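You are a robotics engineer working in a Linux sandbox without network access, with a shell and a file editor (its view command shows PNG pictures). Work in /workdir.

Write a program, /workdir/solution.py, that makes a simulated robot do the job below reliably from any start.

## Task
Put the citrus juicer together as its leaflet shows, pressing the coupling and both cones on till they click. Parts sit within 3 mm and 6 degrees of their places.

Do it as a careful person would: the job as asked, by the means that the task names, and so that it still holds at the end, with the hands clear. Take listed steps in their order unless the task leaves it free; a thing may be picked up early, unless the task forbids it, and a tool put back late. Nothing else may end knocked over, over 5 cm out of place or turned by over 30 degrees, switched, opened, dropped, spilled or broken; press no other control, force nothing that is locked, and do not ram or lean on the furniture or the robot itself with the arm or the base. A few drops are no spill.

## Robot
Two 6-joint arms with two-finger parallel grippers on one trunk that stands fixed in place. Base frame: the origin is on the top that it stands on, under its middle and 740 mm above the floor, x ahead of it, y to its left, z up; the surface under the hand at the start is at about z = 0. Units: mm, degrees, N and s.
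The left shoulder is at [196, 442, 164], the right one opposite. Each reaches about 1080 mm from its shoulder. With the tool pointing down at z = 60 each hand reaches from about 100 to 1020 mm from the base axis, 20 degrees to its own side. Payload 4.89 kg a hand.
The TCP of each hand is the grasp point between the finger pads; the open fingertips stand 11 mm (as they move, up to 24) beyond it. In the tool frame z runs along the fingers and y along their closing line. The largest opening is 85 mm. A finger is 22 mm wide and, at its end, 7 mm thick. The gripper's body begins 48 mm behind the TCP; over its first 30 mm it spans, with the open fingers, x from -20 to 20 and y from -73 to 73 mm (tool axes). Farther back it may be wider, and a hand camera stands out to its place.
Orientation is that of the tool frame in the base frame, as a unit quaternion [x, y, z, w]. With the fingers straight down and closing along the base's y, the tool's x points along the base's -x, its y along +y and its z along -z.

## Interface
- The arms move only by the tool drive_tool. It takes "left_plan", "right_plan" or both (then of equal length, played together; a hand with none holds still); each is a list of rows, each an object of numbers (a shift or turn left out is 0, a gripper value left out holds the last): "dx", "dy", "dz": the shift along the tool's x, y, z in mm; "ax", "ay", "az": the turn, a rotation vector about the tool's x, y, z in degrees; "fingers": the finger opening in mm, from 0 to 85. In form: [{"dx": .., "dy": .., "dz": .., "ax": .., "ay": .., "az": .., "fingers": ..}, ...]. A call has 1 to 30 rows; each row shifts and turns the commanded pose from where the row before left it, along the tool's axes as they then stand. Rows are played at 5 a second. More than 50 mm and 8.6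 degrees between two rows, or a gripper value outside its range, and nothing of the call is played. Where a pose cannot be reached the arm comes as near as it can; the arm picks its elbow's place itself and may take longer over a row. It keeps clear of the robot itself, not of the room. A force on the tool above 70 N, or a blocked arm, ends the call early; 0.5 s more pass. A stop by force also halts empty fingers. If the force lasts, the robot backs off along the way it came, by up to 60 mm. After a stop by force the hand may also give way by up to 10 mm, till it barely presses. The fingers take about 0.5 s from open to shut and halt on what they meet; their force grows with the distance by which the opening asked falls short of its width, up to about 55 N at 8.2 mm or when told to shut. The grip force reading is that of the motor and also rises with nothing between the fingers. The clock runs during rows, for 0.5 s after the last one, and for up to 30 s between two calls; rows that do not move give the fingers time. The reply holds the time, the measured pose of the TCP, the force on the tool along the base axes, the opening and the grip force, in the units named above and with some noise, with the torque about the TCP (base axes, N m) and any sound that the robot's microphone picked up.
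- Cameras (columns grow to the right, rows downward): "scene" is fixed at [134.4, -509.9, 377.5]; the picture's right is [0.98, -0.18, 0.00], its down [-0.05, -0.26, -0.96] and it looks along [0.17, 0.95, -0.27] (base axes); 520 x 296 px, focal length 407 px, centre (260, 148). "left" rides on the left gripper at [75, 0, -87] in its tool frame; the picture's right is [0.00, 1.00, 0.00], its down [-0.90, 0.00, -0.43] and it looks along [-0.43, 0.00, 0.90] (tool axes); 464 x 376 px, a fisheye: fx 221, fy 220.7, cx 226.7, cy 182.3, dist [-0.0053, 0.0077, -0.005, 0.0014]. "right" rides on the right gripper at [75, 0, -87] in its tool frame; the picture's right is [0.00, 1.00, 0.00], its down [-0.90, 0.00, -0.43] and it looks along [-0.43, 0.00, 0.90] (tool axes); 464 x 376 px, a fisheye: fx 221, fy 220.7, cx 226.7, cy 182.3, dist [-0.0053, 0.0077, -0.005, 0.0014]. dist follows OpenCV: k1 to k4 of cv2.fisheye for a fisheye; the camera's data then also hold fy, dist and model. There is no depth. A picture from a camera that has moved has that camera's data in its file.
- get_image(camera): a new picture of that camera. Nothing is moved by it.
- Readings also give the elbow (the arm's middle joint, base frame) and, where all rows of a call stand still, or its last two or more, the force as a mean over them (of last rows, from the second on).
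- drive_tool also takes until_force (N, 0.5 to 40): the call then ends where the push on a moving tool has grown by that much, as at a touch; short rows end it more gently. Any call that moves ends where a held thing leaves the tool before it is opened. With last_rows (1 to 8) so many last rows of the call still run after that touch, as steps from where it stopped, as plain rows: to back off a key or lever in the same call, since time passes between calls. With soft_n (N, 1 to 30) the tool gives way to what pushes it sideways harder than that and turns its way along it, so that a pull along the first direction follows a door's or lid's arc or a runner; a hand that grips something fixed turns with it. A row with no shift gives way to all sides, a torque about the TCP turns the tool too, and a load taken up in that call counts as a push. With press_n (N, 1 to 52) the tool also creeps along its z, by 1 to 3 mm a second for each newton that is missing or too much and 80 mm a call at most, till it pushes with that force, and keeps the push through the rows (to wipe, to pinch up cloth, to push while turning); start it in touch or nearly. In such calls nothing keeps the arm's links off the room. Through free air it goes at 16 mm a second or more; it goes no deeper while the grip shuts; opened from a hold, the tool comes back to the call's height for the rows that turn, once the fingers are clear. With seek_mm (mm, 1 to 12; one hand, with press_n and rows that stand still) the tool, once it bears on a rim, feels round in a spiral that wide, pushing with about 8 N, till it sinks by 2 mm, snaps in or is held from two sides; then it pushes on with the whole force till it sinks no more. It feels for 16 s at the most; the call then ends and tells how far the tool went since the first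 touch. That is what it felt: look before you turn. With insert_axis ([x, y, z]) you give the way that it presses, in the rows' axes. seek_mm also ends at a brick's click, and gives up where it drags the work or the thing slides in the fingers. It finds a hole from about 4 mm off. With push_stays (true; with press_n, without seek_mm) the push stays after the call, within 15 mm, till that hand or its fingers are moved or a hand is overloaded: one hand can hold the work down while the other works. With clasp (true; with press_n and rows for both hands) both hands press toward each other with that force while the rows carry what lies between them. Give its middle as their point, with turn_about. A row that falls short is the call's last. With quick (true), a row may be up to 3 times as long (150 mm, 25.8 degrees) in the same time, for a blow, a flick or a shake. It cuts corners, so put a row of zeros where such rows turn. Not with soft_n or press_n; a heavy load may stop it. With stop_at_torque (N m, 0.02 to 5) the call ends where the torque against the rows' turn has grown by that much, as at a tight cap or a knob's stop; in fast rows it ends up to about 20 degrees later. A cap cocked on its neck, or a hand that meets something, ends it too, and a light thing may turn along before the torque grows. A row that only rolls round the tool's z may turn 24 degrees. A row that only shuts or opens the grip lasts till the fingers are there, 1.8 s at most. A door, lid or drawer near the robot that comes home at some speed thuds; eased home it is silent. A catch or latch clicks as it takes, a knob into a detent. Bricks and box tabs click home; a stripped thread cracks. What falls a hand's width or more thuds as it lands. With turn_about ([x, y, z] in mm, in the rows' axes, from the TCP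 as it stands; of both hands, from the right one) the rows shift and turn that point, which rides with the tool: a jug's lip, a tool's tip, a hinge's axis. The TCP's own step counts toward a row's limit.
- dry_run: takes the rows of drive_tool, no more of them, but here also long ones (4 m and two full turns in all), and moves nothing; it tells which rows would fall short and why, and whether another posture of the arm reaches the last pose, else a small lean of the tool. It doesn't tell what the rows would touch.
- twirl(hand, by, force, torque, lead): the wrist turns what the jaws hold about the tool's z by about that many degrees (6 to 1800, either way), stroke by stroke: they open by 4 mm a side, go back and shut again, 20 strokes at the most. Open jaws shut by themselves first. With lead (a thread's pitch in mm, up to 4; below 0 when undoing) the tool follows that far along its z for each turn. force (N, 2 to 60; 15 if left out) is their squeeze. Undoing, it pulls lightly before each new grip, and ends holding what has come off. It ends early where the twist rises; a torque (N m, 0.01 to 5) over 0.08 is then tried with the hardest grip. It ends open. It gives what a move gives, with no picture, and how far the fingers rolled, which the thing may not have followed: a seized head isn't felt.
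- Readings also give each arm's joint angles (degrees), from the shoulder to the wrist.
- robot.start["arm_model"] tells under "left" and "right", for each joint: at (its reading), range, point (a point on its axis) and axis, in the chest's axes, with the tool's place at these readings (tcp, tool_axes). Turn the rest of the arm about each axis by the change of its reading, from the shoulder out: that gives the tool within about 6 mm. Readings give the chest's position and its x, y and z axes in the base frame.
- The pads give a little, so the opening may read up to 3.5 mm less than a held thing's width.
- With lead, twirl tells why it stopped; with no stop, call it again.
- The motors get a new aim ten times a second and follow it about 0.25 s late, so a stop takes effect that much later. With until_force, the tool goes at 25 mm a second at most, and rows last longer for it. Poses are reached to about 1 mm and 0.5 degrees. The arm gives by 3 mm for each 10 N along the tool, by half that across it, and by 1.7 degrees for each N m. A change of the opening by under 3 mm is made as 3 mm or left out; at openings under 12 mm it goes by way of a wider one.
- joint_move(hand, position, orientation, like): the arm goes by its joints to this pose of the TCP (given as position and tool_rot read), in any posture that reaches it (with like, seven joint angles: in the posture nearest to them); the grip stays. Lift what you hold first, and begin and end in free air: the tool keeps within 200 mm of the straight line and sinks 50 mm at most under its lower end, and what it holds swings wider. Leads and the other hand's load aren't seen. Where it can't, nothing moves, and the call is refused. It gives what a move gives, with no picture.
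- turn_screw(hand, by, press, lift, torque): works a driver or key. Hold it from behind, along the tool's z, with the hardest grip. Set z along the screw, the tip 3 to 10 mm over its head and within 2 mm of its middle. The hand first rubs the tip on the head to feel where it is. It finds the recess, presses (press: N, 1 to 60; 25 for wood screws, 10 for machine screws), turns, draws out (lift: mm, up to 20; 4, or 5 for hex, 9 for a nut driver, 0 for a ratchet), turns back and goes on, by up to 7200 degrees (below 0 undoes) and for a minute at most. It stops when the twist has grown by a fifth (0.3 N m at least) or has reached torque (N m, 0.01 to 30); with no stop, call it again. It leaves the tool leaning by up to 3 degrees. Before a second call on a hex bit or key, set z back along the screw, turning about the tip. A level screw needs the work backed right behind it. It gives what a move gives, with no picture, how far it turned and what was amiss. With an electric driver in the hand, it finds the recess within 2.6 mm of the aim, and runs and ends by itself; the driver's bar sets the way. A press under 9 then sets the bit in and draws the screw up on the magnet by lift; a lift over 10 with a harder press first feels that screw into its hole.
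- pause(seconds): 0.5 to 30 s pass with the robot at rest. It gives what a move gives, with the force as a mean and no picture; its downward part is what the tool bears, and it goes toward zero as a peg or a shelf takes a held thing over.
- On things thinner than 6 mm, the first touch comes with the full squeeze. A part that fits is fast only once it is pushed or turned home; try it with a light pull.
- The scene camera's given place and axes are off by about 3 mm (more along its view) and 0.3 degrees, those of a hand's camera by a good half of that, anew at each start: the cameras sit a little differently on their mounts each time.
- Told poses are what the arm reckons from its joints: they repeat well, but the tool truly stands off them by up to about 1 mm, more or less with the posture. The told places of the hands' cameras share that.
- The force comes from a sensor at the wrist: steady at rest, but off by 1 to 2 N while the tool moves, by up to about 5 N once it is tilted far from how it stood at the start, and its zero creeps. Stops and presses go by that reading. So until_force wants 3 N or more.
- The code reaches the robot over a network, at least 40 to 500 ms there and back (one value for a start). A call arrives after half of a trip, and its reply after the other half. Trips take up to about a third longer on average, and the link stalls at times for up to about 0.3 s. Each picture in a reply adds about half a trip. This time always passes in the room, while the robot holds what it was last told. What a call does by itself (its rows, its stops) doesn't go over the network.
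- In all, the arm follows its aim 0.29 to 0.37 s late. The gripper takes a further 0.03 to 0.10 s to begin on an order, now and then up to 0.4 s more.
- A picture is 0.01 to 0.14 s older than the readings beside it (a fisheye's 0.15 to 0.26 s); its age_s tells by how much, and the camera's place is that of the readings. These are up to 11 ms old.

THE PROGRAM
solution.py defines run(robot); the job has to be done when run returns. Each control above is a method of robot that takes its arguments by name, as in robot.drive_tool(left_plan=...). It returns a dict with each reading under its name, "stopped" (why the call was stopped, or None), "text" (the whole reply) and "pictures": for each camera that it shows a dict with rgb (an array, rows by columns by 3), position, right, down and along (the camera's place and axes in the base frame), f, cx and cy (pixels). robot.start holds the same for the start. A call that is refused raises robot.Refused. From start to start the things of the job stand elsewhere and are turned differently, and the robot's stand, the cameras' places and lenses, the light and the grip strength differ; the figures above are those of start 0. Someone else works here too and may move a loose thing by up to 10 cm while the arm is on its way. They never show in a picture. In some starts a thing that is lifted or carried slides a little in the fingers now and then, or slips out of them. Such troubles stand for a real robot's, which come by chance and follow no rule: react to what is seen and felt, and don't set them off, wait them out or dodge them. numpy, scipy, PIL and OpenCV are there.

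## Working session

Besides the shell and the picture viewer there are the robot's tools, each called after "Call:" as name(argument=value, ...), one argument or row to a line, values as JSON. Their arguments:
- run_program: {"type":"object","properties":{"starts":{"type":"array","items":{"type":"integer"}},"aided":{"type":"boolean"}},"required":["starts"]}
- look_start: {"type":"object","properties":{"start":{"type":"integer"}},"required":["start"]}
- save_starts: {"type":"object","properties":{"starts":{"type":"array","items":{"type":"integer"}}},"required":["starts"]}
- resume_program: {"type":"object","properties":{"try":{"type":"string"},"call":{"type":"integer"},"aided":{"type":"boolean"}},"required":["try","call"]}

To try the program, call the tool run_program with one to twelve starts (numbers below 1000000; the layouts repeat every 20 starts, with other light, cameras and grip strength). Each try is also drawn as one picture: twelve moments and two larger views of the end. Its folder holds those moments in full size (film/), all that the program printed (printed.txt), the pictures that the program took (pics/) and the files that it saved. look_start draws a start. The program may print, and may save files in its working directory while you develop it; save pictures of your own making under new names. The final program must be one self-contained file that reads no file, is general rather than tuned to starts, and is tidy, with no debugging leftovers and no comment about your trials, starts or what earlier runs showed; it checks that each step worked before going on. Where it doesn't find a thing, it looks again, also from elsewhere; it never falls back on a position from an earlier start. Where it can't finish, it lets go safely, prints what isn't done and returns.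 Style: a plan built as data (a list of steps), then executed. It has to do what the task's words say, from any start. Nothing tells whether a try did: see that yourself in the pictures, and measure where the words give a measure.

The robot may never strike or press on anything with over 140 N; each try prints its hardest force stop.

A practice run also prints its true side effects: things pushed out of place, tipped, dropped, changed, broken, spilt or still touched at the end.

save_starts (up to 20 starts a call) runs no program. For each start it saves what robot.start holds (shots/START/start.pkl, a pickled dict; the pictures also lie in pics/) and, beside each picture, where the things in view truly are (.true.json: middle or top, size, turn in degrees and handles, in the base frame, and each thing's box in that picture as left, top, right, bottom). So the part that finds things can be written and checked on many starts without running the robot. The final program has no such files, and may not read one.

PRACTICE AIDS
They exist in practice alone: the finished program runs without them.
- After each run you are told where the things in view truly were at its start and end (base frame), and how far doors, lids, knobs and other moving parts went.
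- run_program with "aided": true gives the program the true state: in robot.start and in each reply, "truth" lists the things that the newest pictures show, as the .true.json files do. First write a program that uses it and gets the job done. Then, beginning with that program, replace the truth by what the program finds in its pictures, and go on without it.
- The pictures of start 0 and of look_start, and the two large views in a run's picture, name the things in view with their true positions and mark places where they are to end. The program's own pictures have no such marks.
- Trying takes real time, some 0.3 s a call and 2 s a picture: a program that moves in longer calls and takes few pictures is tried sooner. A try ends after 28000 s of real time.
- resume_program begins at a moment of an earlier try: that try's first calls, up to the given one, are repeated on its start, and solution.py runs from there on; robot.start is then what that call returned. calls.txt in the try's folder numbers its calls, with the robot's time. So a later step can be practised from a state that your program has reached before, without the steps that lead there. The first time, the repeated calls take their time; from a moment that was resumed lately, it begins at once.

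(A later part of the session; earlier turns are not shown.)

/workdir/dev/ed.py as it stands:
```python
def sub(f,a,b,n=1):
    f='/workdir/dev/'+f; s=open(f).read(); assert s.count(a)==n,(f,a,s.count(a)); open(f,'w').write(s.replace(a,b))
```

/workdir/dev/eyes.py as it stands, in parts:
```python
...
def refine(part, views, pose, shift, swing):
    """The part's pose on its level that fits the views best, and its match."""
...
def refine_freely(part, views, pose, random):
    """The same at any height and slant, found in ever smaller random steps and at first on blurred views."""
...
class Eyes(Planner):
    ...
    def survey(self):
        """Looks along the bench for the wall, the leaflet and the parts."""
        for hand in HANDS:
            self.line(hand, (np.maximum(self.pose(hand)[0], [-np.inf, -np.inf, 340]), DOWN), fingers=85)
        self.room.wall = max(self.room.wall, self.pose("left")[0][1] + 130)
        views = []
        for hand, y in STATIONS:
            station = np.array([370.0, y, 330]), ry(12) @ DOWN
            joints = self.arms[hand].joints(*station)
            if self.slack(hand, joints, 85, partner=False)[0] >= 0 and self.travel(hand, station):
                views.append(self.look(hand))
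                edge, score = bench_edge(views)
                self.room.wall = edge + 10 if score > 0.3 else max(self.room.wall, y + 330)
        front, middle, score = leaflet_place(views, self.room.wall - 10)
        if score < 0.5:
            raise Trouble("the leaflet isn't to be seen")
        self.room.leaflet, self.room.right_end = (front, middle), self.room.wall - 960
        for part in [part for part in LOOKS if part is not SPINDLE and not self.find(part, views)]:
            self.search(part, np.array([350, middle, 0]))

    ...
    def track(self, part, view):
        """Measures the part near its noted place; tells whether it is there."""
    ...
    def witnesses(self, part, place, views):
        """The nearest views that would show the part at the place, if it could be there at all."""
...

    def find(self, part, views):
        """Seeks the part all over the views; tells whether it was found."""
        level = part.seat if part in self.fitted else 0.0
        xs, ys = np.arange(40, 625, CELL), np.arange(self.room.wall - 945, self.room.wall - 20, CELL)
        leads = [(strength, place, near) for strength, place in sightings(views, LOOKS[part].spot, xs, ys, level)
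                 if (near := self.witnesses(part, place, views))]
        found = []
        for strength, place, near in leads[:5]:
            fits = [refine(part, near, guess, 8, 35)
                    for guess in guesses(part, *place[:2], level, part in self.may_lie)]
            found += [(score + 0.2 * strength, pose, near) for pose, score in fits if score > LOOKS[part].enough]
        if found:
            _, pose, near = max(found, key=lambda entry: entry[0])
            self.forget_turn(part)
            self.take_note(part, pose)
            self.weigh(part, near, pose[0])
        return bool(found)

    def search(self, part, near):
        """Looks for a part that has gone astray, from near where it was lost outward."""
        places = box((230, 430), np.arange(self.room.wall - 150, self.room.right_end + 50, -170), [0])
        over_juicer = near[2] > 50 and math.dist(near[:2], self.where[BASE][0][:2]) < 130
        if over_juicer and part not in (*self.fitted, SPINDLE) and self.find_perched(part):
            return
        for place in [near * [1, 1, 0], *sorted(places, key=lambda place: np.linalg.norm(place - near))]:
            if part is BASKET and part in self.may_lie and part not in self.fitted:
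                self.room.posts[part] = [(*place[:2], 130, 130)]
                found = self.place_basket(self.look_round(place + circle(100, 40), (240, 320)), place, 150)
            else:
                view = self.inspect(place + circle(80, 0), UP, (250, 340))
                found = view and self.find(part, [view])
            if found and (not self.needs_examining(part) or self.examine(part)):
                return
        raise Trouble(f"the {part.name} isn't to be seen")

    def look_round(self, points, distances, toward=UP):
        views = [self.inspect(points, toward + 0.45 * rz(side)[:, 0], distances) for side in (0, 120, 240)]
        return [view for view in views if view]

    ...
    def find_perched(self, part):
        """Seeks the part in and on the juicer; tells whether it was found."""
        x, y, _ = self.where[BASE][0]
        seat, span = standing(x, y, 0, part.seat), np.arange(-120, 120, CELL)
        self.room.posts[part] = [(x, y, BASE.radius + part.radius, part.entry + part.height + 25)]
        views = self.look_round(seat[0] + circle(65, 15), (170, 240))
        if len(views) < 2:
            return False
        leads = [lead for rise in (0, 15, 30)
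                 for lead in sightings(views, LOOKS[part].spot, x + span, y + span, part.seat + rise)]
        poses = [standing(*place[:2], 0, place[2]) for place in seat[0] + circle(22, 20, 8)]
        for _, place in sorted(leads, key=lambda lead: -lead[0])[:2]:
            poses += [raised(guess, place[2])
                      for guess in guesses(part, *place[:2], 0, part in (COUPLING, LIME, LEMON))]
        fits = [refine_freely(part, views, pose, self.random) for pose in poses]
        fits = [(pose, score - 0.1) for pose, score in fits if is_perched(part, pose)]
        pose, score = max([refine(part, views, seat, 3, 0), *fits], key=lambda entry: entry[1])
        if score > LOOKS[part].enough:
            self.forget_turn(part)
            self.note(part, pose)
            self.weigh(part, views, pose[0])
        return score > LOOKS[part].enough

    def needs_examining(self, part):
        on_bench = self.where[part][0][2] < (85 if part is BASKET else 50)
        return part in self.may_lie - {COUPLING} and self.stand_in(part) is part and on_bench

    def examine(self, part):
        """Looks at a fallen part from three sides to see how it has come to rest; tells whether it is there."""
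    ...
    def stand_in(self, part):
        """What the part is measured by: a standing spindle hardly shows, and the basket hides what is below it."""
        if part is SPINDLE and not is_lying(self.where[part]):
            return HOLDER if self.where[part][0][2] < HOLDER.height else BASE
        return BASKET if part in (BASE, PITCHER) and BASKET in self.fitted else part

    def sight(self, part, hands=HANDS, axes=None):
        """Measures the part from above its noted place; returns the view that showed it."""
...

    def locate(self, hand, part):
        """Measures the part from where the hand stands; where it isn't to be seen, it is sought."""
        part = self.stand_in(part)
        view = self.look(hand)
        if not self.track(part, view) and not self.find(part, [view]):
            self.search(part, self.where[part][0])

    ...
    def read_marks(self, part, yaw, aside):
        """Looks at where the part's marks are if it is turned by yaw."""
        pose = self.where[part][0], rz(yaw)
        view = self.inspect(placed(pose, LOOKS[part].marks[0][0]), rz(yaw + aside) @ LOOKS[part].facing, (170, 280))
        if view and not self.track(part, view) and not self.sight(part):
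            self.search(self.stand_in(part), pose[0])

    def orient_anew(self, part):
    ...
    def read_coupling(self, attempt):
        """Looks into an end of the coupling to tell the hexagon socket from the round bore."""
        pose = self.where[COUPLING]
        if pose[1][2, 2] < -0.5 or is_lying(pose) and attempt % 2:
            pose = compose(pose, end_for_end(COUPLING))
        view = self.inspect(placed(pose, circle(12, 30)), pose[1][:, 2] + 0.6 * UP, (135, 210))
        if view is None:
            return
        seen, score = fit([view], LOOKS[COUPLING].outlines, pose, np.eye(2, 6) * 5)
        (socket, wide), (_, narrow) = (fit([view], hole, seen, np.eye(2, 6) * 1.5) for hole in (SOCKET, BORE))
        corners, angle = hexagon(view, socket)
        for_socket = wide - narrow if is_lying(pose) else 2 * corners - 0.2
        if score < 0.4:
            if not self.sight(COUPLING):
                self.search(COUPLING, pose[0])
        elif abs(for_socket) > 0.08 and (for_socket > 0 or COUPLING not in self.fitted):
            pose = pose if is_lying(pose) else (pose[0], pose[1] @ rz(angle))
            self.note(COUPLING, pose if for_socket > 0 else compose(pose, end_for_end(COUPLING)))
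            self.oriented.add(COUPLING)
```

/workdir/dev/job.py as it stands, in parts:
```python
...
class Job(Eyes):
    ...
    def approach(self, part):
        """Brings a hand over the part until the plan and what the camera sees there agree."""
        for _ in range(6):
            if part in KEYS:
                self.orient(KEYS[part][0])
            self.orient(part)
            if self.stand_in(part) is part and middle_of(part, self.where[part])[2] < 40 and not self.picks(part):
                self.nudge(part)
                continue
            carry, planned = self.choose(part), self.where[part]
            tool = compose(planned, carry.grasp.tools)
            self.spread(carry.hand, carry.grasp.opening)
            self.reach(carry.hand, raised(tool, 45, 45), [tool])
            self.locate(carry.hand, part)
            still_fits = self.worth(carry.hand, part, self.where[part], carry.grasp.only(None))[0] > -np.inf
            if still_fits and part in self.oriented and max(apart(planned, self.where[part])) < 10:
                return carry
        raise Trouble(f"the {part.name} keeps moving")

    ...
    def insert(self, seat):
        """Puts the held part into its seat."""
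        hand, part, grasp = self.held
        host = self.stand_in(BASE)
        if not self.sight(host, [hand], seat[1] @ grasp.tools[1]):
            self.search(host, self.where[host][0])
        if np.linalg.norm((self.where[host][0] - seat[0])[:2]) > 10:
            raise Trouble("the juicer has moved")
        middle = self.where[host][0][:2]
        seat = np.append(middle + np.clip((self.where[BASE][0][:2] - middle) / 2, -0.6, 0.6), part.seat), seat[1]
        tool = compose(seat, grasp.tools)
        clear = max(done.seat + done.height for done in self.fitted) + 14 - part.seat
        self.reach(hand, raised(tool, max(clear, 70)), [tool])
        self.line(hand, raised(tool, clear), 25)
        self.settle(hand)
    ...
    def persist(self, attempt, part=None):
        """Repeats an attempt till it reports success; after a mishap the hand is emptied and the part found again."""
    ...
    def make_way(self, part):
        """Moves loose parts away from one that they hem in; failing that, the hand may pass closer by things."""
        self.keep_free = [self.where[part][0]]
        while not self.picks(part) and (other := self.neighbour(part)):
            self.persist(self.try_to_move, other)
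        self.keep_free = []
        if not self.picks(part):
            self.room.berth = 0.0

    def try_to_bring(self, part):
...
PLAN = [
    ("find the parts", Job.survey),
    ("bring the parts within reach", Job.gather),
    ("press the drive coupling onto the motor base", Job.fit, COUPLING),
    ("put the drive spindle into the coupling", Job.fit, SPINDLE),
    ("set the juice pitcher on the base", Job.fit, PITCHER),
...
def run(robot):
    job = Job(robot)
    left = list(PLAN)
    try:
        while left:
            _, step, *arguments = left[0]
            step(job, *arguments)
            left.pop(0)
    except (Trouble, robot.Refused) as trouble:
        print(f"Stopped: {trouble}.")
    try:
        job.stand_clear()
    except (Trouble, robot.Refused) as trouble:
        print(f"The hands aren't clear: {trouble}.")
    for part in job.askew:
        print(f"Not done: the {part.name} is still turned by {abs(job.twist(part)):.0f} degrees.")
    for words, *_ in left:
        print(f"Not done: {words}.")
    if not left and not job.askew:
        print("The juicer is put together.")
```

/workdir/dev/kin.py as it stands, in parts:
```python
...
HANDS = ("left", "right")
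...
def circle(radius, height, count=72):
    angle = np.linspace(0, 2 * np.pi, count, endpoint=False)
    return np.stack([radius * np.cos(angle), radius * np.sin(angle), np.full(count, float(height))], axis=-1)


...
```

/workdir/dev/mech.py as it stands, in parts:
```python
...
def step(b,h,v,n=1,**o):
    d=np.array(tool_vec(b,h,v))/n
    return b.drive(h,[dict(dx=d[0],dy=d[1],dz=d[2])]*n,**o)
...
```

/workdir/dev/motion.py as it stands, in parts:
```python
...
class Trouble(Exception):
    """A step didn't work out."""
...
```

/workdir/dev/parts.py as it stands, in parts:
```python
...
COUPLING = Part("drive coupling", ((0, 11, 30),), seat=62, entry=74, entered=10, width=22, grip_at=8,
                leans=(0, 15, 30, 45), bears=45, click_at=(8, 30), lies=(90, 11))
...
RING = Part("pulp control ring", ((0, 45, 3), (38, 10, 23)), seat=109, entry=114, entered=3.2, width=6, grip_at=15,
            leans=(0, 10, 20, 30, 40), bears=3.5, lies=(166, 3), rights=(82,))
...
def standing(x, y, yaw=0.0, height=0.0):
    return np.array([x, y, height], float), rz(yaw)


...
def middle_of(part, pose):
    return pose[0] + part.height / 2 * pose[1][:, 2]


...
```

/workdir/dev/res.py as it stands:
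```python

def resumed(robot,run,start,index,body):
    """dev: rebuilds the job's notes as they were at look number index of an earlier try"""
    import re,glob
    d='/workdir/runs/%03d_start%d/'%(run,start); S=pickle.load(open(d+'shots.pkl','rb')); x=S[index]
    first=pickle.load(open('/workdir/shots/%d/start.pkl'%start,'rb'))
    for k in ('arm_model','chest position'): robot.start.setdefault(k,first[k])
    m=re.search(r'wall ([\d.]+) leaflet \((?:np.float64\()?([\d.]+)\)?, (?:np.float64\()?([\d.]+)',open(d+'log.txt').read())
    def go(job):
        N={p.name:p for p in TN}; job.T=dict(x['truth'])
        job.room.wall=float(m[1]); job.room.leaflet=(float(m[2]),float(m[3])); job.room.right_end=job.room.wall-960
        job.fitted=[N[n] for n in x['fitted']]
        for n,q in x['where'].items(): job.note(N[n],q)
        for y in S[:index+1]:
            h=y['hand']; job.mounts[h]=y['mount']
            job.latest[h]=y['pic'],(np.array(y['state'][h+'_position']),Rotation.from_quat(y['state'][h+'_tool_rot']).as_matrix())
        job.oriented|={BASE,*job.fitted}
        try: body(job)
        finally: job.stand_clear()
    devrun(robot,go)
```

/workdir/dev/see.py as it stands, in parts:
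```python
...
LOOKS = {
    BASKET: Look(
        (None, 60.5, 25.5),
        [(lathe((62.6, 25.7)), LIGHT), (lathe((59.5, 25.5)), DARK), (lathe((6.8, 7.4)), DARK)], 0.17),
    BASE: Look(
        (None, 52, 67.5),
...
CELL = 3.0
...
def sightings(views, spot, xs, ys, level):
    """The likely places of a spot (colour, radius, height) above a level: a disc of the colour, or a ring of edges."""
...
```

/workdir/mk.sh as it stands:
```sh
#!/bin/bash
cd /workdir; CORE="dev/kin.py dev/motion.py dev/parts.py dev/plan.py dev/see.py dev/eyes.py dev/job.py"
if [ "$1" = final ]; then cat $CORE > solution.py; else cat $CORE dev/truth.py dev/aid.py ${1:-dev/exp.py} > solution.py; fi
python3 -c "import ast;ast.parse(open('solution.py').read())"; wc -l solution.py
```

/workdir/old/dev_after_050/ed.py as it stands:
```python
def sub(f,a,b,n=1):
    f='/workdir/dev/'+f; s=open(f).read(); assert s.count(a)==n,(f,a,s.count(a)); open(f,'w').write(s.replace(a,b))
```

```bash
cd /workdir && cp -r dev old/dev_after_054 2>/dev/null; python3 - <<'E'
exec(open('/workdir/dev/ed.py').read())
sub('eyes.py','''    def find(self, part, views):
        """Seeks the part all over the views; tells whether it was found."""
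        level = part.seat if part in self.fitted else 0.0
        xs, ys = np.arange(40, 625, CELL), np.arange(self.room.wall - 945, self.room.wall - 20, CELL)
        leads = [(strength, place, near) for strength, place in sightings(views, LOOKS[part].spot, xs, ys, level)
                 if (near := self.witnesses(part, place, views))]
''','''    def leads(self, part, views, level):
        xs, ys = np.arange(40, 625, CELL), np.arange(self.room.wall - 945, self.room.wall - 20, CELL)
        return sightings(views, LOOKS[part].spot, xs, ys, level)

    def find(self, part, views):
        """Seeks the part all over the views; tells whether it was found."""
        level = part.seat if part in self.fitted else 0.0
        leads = [(strength, place, near) for strength, place in self.leads(part, views, level)
                 if (near := self.witnesses(part, place, views))]
''')
sub('eyes.py','''        for place in [near * [1, 1, 0], *sorted(places, key=lambda place: np.linalg.norm(place - near))]:
''','''        views = []
        for place in [near * [1, 1, 0], *sorted(places, key=lambda place: np.linalg.norm(place - near))]:
''')
sub('eyes.py','''                found = view and self.find(part, [view])
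            if found and (not self.needs_examining(part) or self.examine(part)):
                return
        raise Trouble(f"the {part.name} isn't to be seen")
''','''                views += [view] if view else []
                found = view and self.find(part, [view])
            if found and (not self.needs_examining(part) or self.examine(part)):
                return
        if not (part is RING and views and self.find_leaning(part, views)):
            raise Trouble(f"the {part.name} isn't to be seen")
''')
sub('eyes.py','''        pose, score = max([refine(part, views, seat, 3, 0), *fits], key=lambda entry: entry[1])
        if score > LOOKS[part].enough:
''','''        return self.accept(part, views, [refine(part, views, seat, 3, 0), *fits])

    def find_leaning(self, part, sweep):
        """Seeks the part at any slant where its colour shows best; tells whether it was found."""
        for _, place in self.leads(part, sweep, 15)[:2]:
            self.room.posts[part] = [(*place[:2], part.radius + 15, 2 * part.radius)]
            views, guess = self.look_round(place + circle(50, 0), (200, 280)), standing(*place[:2], 0, place[2])
            if len(views) > 1 and self.accept(part, views, [refine_freely(part, views, guess, self.random)]):
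                return True
        return False

    def accept(self, part, views, fits):
        """Notes the best of the fits if it is good enough; tells whether it is."""
        pose, score = max(fits, key=lambda entry: entry[1])
        if score > LOOKS[part].enough:
''')
sub('job.py','''middle_of(part, self.where[part])[2] < 40 and''','''middle_of(part, self.where[part])[2] < 50 and''')
E
cat > dev/exp_tmp.py <<'E'
exec(open('/workdir/dev/res.py').read())
def body(job):
    job.lost.add(RING)
    for _,step,*a in PLAN[8:]: getattr(job,step.__name__)(*a)
def run(robot): resumed(robot,52,455,36,body)
E
./mk.sh dev/exp_tmp.py; sed -n 262,268p runs/052_start455/calls.txt | cut -c1-150; cat dev/aid.py | head -80
```

```text
2305 solution.py
262 388.5 s pause
263 389.9 s drive_tool
264 391.6 s drive_tool
265 393.4 s drive_tool
266 393.8 s dry_run
267 398.8 s drive_tool
268 400.1 s pause


# ---------------- development logging (not part of the final program)
import pickle,sys,traceback,time as _time
class Dev(Job):
    def __init__(s,robot):
        super().__init__(robot); s.T={}; s.shots=[]; s.seen=set(); s.truth(robot.start); s.depth=0; s.stack=[]
    def say(s,*a): print('%4.0f'%s.state['time_s'],' '*s.depth,*a)
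    def truth(s,r):
        s.seen={t['name'] for t in r.get('truth') or []}
        for t in r.get('truth') or []: s.T[t['name']]=t
    def listen(s,r):
        if r.get('heard'): s.say('heard',r['heard'])
        if r.get('stopped') and 'as much as was asked' not in r['stopped']: s.say('STOPPED',r['stopped'][:170])
        if r.get('pictures'): s.truth(r)
        if 'out of reach' in r['text'] and 'time_s' in r: s.say('FELLSHORT',[l[-70:] for l in r['text'].split('\n') if 'out of reach' in l])
        return super().listen(r)
    def look(s,h):
        v=super().look(h)
        s.shots.append(dict(tag=' '.join(s.stack),hand=h,pic=s.latest[h][0],mount=s.mounts[h],shown=np.packbits(v.shown),truth=dict(s.T),seen=s.seen,fitted=[p.name for p in s.fitted],
            where={p.name:q for p,q in s.where.items()},held=s.held and (s.held[1].name,s.held[2].tools),state={k:v for k,v in s.state.items() if k not in('pictures','truth','text')}))
        s.say('look',len(s.shots)-1,h[0],v.camera[0].round())
        return v
    def err(s,part):
        q=s.where.get(part)
        if q is None: return ''
        m=middle_of(part,q); out='at %s yaw %.0f%s'%(m.round(1),yaw_of(q),' lying' if is_lying(q) else '')
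        if TN[part] in s.seen:
            t=truepose(s.T,part); d=m-middle_of(part,t); a=wrap(yaw_of(q)-yaw_of(t))
            out+=' ERR %s yaw %.0f tilt %s'%(d.round(1),a,s.T[TN[part]]['tilt'])
        return out
    def follow(s,h,poses,fingers=None,**o):
        r=super().follow(h,poses,fingers,**o)
        if s.stack and s.stack[-1].split(':')[0] in('push','tap_about','wiggle','sink'): s.say('.',s.pose(h)[0].round(1),s.force(h),s.gap(h))
        return r
    def grip(s,h,g):
        super().grip(h,g); s.say('grip',h[0],g,'->',s.gap(h),s.pose(h)[0].round(1),s.force(h))
    def route(s,h,*a):
        r=super().route(h,*a)
        if r is None: s.say('NOROUTE',h,np.round(a[0]),np.round(a[1]),s.margins(h,[a[0],a[1]],s.gap(h),s.loads[h]).round().tolist(),'other',s.joints(s.other(h)))
        return r
    def in_reach(s,*a):
        r=super().in_reach(*a)
        if not r: s.say('OUT OF REACH')
        return r
    def choose(s,part):
        c=super().choose(part); t=compose(s.where[part],c.grasp.tools)
        s.say('choose',c.hand,'seat' if c.to_seat else 'stage %s'%c.goal[0].round(),'lean %.0f'%math.degrees(math.acos(min(1,-t[1][2,2]))),'w',c.grasp.width); return c
def _wrap(name,after=None):
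    f=getattr(Job,name)
    def g(s,*a,**k):
        part=next((x for x in a if isinstance(x,Part)),None) or (s.held and name in('insert','put_back','set_down') and s.held.part) or None
        if not after: s.say(name,part.name if part else '')
        s.stack.append(name+(':'+part.name.split()[-2 if part in (LIME,LEMON) else -1] if part else '')); s.depth+=1
        try: r=f(s,*a,**k)
        finally: s.stack.pop(); s.depth-=1
        if after: s.say(name,part.name if part else '',after(s,part,r,a))
        return r
    setattr(Dev,name,g)
for n in 'nudge fit gather pick insert press_home put_back set_down retrieve search check_seat push wiggle tap_about examine align straighten review'.split(): _wrap(n)
_scores=[]
_fit=fit
def fit(*a,**k):
    r=_fit(*a,**k); _scores.append(round(float(r[1]),2)); return r
_rf=refine_freely
Dev.free=0
def refine_freely(*a):
    r=_rf(*a); Dev.free=round(max(Dev.free,float(r[1])),2); return r
_fp=Job.find_perched
def _fp2(s,part): Dev.free=0; return _fp(s,part)
Job.find_perched=_fp2
_wrap('track',lambda s,p,r,a:f'{r} {_scores[-1]} '+s.err(p))
_wrap('find',lambda s,p,r,a:f'{r} '+s.err(p))
_wrap('find_perched',lambda s,p,r,a:f'{r} {_scores[-1:]} {s.free} '+s.err(p)+' z-axis %s'%s.where[p][1][:,2].round(2)+' TRUE %s %s'%(s.T[TN[p]]['centre'],s.T[TN[p]]['tilt']))
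_wrap('place_basket',lambda s,p,r,a:f'{r} span {a[2]} n {len(a[0])} tilt %.0f '%math.degrees(math.acos(np.clip(s.where[BASKET][1][2,2],-1,1)))+'at %s TRUE %s %s'%(middle_of(BASKET,s.where[BASKET]).round(),s.T[TN[BASKET]]['centre'],s.T[TN[BASKET]]['tilt']))
_wrap('orient_anew',lambda s,p,r,a:s.err(p))
_wrap('orient',lambda s,p,r,a:f'{r} '+s.err(p))
_wrap('read_coupling',lambda s,p,r,a:f'{_scores[-3:]} {COUPLING in s.oriented} '+s.err(COUPLING))
_wrap('calibrate',lambda s,p,r,a:f'{_scores[-1]} {s.mounts[a[0]].round(1)}')
_wrap('slide',lambda s,p,r,a:'%.1f'%r)
```

Call:
resume_program(
  try="052_start455",
  call=265,
  aided=true,
)

```text
start 455: the program ran to its end; ended at 582 s after 97 calls; force stops 0; side effects: none; picture: runs/055_start455/film.png
truly, at the start (base frame, mm): juicer motor base middle [354.0, 190.0, 37.0], turned -95.0 degrees; drive spindle middle [310.0, 314.0, 31.0], turned -92.0 degrees; juice pitcher middle [416.0, 432.0, 30.0], turned 96.0 degrees; pulp basket middle [383.0, -45.0, 13.0], turned 175.0 degrees; pulp control ring middle [145.0, 44.0, 12.0], turned 25.0 degrees; dust cover middle [223.0, 527.0, 32.0], turned -22.0 degrees; drive coupling middle [257.0, 187.0, 11.0], turned 63.0 degrees; lime cone middle [485.0, 84.0, 17.0], turned 73.0 degrees; lemon cone middle [480.0, 286.0, 23.0], turned -59.0 degrees; spindle holder middle [310.0, 314.0, 9.0], turned -92.0 degrees; citrus juicer leaflet middle [643.0, 174.0, 133.0], turned -91.0 degrees
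truly, at the end (base frame, mm): juicer motor base middle [406.0, 160.0, 37.0], turned -98.0 degrees; drive spindle middle [405.0, 159.0, 103.0], turned -116.0 degrees; juice pitcher middle [404.0, 149.0, 92.0], turned -99.0 degrees; pulp basket middle [405.0, 159.0, 119.0], turned 175.0 degrees; pulp control ring middle [479.0, 284.0, 12.0], turned -100.0 degrees; dust cover middle [223.0, 527.0, 32.0], turned -22.0 degrees; drive coupling middle [405.0, 160.0, 77.0], turned -117.0 degrees; lime cone middle [485.0, 84.0, 17.0], turned 73.0 degrees; lemon cone middle [380.0, 510.0, 23.0], turned -60.0 degrees; brass thumb nut middle [326.0, -325.0, 8.0], turned -90.0 degrees; brass thumb nut middle [271.0, -325.0, 8.0], turned -90.0 degrees; stand post middle [276.0, -397.0, 51.0], turned -90.0 degrees; spindle holder middle [310.0, 314.0, 9.0], turned -92.0 degrees; stand post middle [276.0, -453.0, 51.0], turned -90.0 degrees; post holder middle [276.0, -425.0, 10.0], turned -90.0 degrees; glass vase middle [361.0, -455.0, 50.0], turned -90.0 degrees
```

```bash
cd /workdir && grep -v ' look ' runs/055_start455/log.txt | cut -c1-170 | tail -60
```

```text
 551    orient pulp control ring None at [535.3 295.2  36.7] yaw -129 ERR [ 0.3  0.2 -0.3] yaw -1 tilt 40
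 551    nudge pulp control ring
Trying again: no hand reaches the pulp control ring.
 551   pick pulp control ring
 551    orient juice pitcher None at [407.  159.9  92. ] yaw -97 ERR [ 1.6  1.6 -0. ] yaw 2 tilt 0
 551    orient pulp control ring None at [535.3 295.2  36.7] yaw -129 ERR [ 0.3  0.2 -0.3] yaw -1 tilt 40
 551    nudge pulp control ring
Trying again: no hand reaches the pulp control ring.
 551   pick pulp control ring
 551    orient juice pitcher None at [407.  159.9  92. ] yaw -97 ERR [ 1.6  1.6 -0. ] yaw 2 tilt 0
 551    orient pulp control ring None at [535.3 295.2  36.7] yaw -129 ERR [ 0.3  0.2 -0.3] yaw -1 tilt 40
 551    nudge pulp control ring
Trying again: no hand reaches the pulp control ring.
 551   pick pulp control ring
 551    orient juice pitcher None at [407.  159.9  92. ] yaw -97 ERR [ 1.6  1.6 -0. ] yaw 2 tilt 0
 551    orient pulp control ring None at [535.3 295.2  36.7] yaw -129 ERR [ 0.3  0.2 -0.3] yaw -1 tilt 40
 551    nudge pulp control ring
Trying again: no hand reaches the pulp control ring.
 551   pick pulp control ring
 551    orient juice pitcher None at [407.  159.9  92. ] yaw -97 ERR [ 1.6  1.6 -0. ] yaw 2 tilt 0
 551    orient pulp control ring None at [535.3 295.2  36.7] yaw -129 ERR [ 0.3  0.2 -0.3] yaw -1 tilt 40
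 551    nudge pulp control ring
Trying again: no hand reaches the pulp control ring.
 551   pick pulp control ring
 551    orient juice pitcher None at [407.  159.9  92. ] yaw -97 ERR [ 1.6  1.6 -0. ] yaw 2 tilt 0
 551    orient pulp control ring None at [535.3 295.2  36.7] yaw -129 ERR [ 0.3  0.2 -0.3] yaw -1 tilt 40
 551    nudge pulp control ring
Trying again: no hand reaches the pulp control ring.
 551   pick pulp control ring
 551    orient juice pitcher None at [407.  159.9  92. ] yaw -97 ERR [ 1.6  1.6 -0. ] yaw 2 tilt 0
 551    orient pulp control ring None at [535.3 295.2  36.7] yaw -129 ERR [ 0.3  0.2 -0.3] yaw -1 tilt 40
 551    nudge pulp control ring
Trying again: no hand reaches the pulp control ring.
 551   pick pulp control ring
 551    orient juice pitcher None at [407.  159.9  92. ] yaw -97 ERR [ 1.6  1.6 -0. ] yaw 2 tilt 0
 551    orient pulp control ring None at [535.3 295.2  36.7] yaw -129 ERR [ 0.3  0.2 -0.3] yaw -1 tilt 40
 551    nudge pulp control ring
Trying again: no hand reaches the pulp control ring.
 551   pick pulp control ring
 551    orient juice pitcher None at [407.  159.9  92. ] yaw -97 ERR [ 1.6  1.6 -0. ] yaw 2 tilt 0
 551    orient pulp control ring None at [535.3 295.2  36.7] yaw -129 ERR [ 0.3  0.2 -0.3] yaw -1 tilt 40
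 551    nudge pulp control ring
Trying again: no hand reaches the pulp control ring.
 551   pick pulp control ring
 551    orient juice pitcher None at [407.  159.9  92. ] yaw -97 ERR [ 1.6  1.6 -0. ] yaw 2 tilt 0
 551    orient pulp control ring None at [535.3 295.2  36.7] yaw -129 ERR [ 0.3  0.2 -0.3] yaw -1 tilt 40
 551    nudge pulp control ring
Trying again: no hand reaches the pulp control ring.
 551   pick pulp control ring
 551    orient juice pitcher None at [407.  159.9  92. ] yaw -97 ERR [ 1.6  1.6 -0. ] yaw 2 tilt 0
 551    orient pulp control ring None at [535.3 295.2  36.7] yaw -129 ERR [ 0.3  0.2 -0.3] yaw -1 tilt 40
 551    nudge pulp control ring
Trying again: no hand reaches the pulp control ring.
 551   pick pulp control ring
 551    orient juice pitcher None at [407.  159.9  92. ] yaw -97 ERR [ 1.6  1.6 -0. ] yaw 2 tilt 0
 551    orient pulp control ring None at [535.3 295.2  36.7] yaw -129 ERR [ 0.3  0.2 -0.3] yaw -1 tilt 40
 551    nudge pulp control ring
Trying again: no hand reaches the pulp control ring.
TROUBLE all tries have failed
cpu 38
```

```bash
cd /workdir && python3 - <<'E'
exec(open('/workdir/dev/ed.py').read())
sub('job.py','''            self.persist(self.try_to_move, other)
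        self.keep_free = []
''','''            self.persist(self.try_to_move, other)
            if not self.sight(part):
                self.search(self.stand_in(part), self.where[part][0])
        self.keep_free = []
''')
E
./mk.sh dev/exp_tmp.py; grep -n "self.search(" dev/*.py | grep -E "^dev/(eyes|job)" | cut -c1-140
```

```text
2307 solution.py
dev/eyes.py:137:            self.search(part, np.array([350, middle, 0]))
dev/eyes.py:337:            self.search(part, self.where[part][0])
dev/eyes.py:361:            self.search(part, self.where[part][0])
dev/eyes.py:381:            self.search(self.stand_in(part), pose[0])
dev/eyes.py:414:                self.search(COUPLING, pose[0])
dev/job.py:77:                self.search(part, pose[0])
dev/job.py:177:            self.search(part, fell)
dev/job.py:251:            self.search(host, self.where[host][0])
dev/job.py:364:                self.search(self.stand_in(part), self.where[part][0])
```

Call:
resume_program(
  try="052_start455",
  call=265,
  aided=true,
)

```text
start 455: the program ran to its end; ended at 1003 s after 416 calls; force stops 0; side effects: none; picture: runs/056_start455/film.png
truly, at the start (base frame, mm): juicer motor base middle [354.0, 190.0, 37.0], turned -95.0 degrees; drive spindle middle [310.0, 314.0, 31.0], turned -92.0 degrees; juice pitcher middle [416.0, 432.0, 30.0], turned 96.0 degrees; pulp basket middle [383.0, -45.0, 13.0], turned 175.0 degrees; pulp control ring middle [145.0, 44.0, 12.0], turned 25.0 degrees; dust cover middle [223.0, 527.0, 32.0], turned -22.0 degrees; drive coupling middle [257.0, 187.0, 11.0], turned 63.0 degrees; lime cone middle [485.0, 84.0, 17.0], turned 73.0 degrees; lemon cone middle [480.0, 286.0, 23.0], turned -59.0 degrees; spindle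 holder middle [310.0, 314.0, 9.0], turned -92.0 degrees; citrus juicer leaflet middle [643.0, 174.0, 133.0], turned -91.0 degrees
truly, at the end (base frame, mm): juicer motor base middle [406.0, 160.0, 37.0], turned -98.0 degrees; juice pitcher middle [405.0, 150.0, 92.0], turned -97.0 degrees; pulp basket middle [406.0, 159.0, 119.0], turned 177.0 degrees; pulp control ring middle [405.0, 160.0, 121.0], turned -97.0 degrees; dust cover middle [405.0, 160.0, 157.0], turned -19.0 degrees; lemon cone middle [406.0, 160.0, 142.0], turned -45.0 degrees; citrus juicer leaflet middle [643.0, 174.0, 133.0], turned -91.0 degrees; spindle holder middle [310.0, 314.0, 9.0], turned -92.0 degrees
```

```bash
cd /workdir && python3 - <<'E'
exec(open('/workdir/dev/ed.py').read())
sub('job.py','''            if not self.sight(part):
                self.search(self.stand_in(part), self.where[part][0])
''','''            self.revisit(part)
''')
sub('job.py','''        if not self.sight(host, [hand], seat[1] @ grasp.tools[1]):
            self.search(host, self.where[host][0])
''','''        self.revisit(host, [hand], seat[1] @ grasp.tools[1])
''')
sub('eyes.py','''    def locate(self, hand, part):
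''','''    def revisit(self, part, hands=HANDS, axes=None):
        """Measures the part from above; where it isn't to be seen, it is sought."""
        if not self.sight(part, hands, axes):
            self.search(self.stand_in(part), self.where[part][0])

    def locate(self, hand, part):
''')
sub('eyes.py','''        if view and not self.track(part, view) and not self.sight(part):
            self.search(self.stand_in(part), pose[0])
''','''        if view and not self.track(part, view):
            self.revisit(part)
''')
sub('eyes.py','''            if not self.sight(COUPLING):
                self.search(COUPLING, pose[0])
''','''            self.revisit(COUPLING)
''')
sub('job.py','''    except (Trouble, robot.Refused) as trouble:
        print(f"Stopped: {trouble}.")
''','''    except Exception as trouble:
        print(f"Stopped: {trouble}.")
''')
sub('job.py','''    except (Trouble, robot.Refused) as trouble:
        print(f"The hands aren't clear: {trouble}.")
''','''    except Exception as trouble:
        print(f"The hands aren't clear: {trouble}.")
''')
E
./mk.sh; sed -n 80,140p dev/aid.py; cat dev/exp.py; cat dev/pz.sh
```

```text
2305 solution.py
_wrap('slide',lambda s,p,r,a:'%.1f'%r)
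_wrap('sink',lambda s,p,r,a:'short %.1f'%r)
_wrap('inspect',lambda s,p,r,a:'' if r else 'NO VANTAGE')
_wrap('survey',lambda s,p,r,a:f'wall {s.room.wall} leaflet {s.room.leaflet}')
_wrap('make_room',lambda s,p,r,a:'' if r else 'NO ROOM')
_say=Dev.say
Dev.say=lambda s,*a:None if a[0] in('make_room','inspect') and not a[-1] else _say(s,*a)
def devrun(robot,body):
    out=sys.stdout; sys.stdout=open('log.txt','w',buffering=1); np.set_printoptions(suppress=True,linewidth=200)
    job=Dev(robot); t0=_time.process_time()
    try: body(job); print('DONE')
    except Trouble as e: print('TROUBLE',e)
    except Exception: print(traceback.format_exc())
    finally:
        print('cpu %.0f'%(_time.process_time()-t0)); pickle.dump(job.shots,open('shots.pkl','wb')); sys.stdout=out
def whole(job):
    try:
        for _,step,*a in PLAN: getattr(job,step.__name__)(*a)
    finally: job.stand_clear()
def run(robot): devrun(robot,whole)
#!/bin/bash
for d in /workdir/runs/$1_start*; do echo "=== ${d##*start}"; grep -E "DROP|FELLSHORT|place_basket.*span 25|find_perched.*True|Trying|TROUBLE|Error|DONE|STOPPED|File|heard.*thud" $d/log.txt | grep -v "again: dropped" | sed -E 's/ +/ /g; s/ERR.*z-axis/z/; s/find_perched/FP/; s/Trying again: /! /; s/pulp (control )?|drive |juice |dust | cone//g' | cut -c1-150 | uniq | awk -v n=${2:-14} 'NR<=n || /TROUBLE|DONE|Error/'; done
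```

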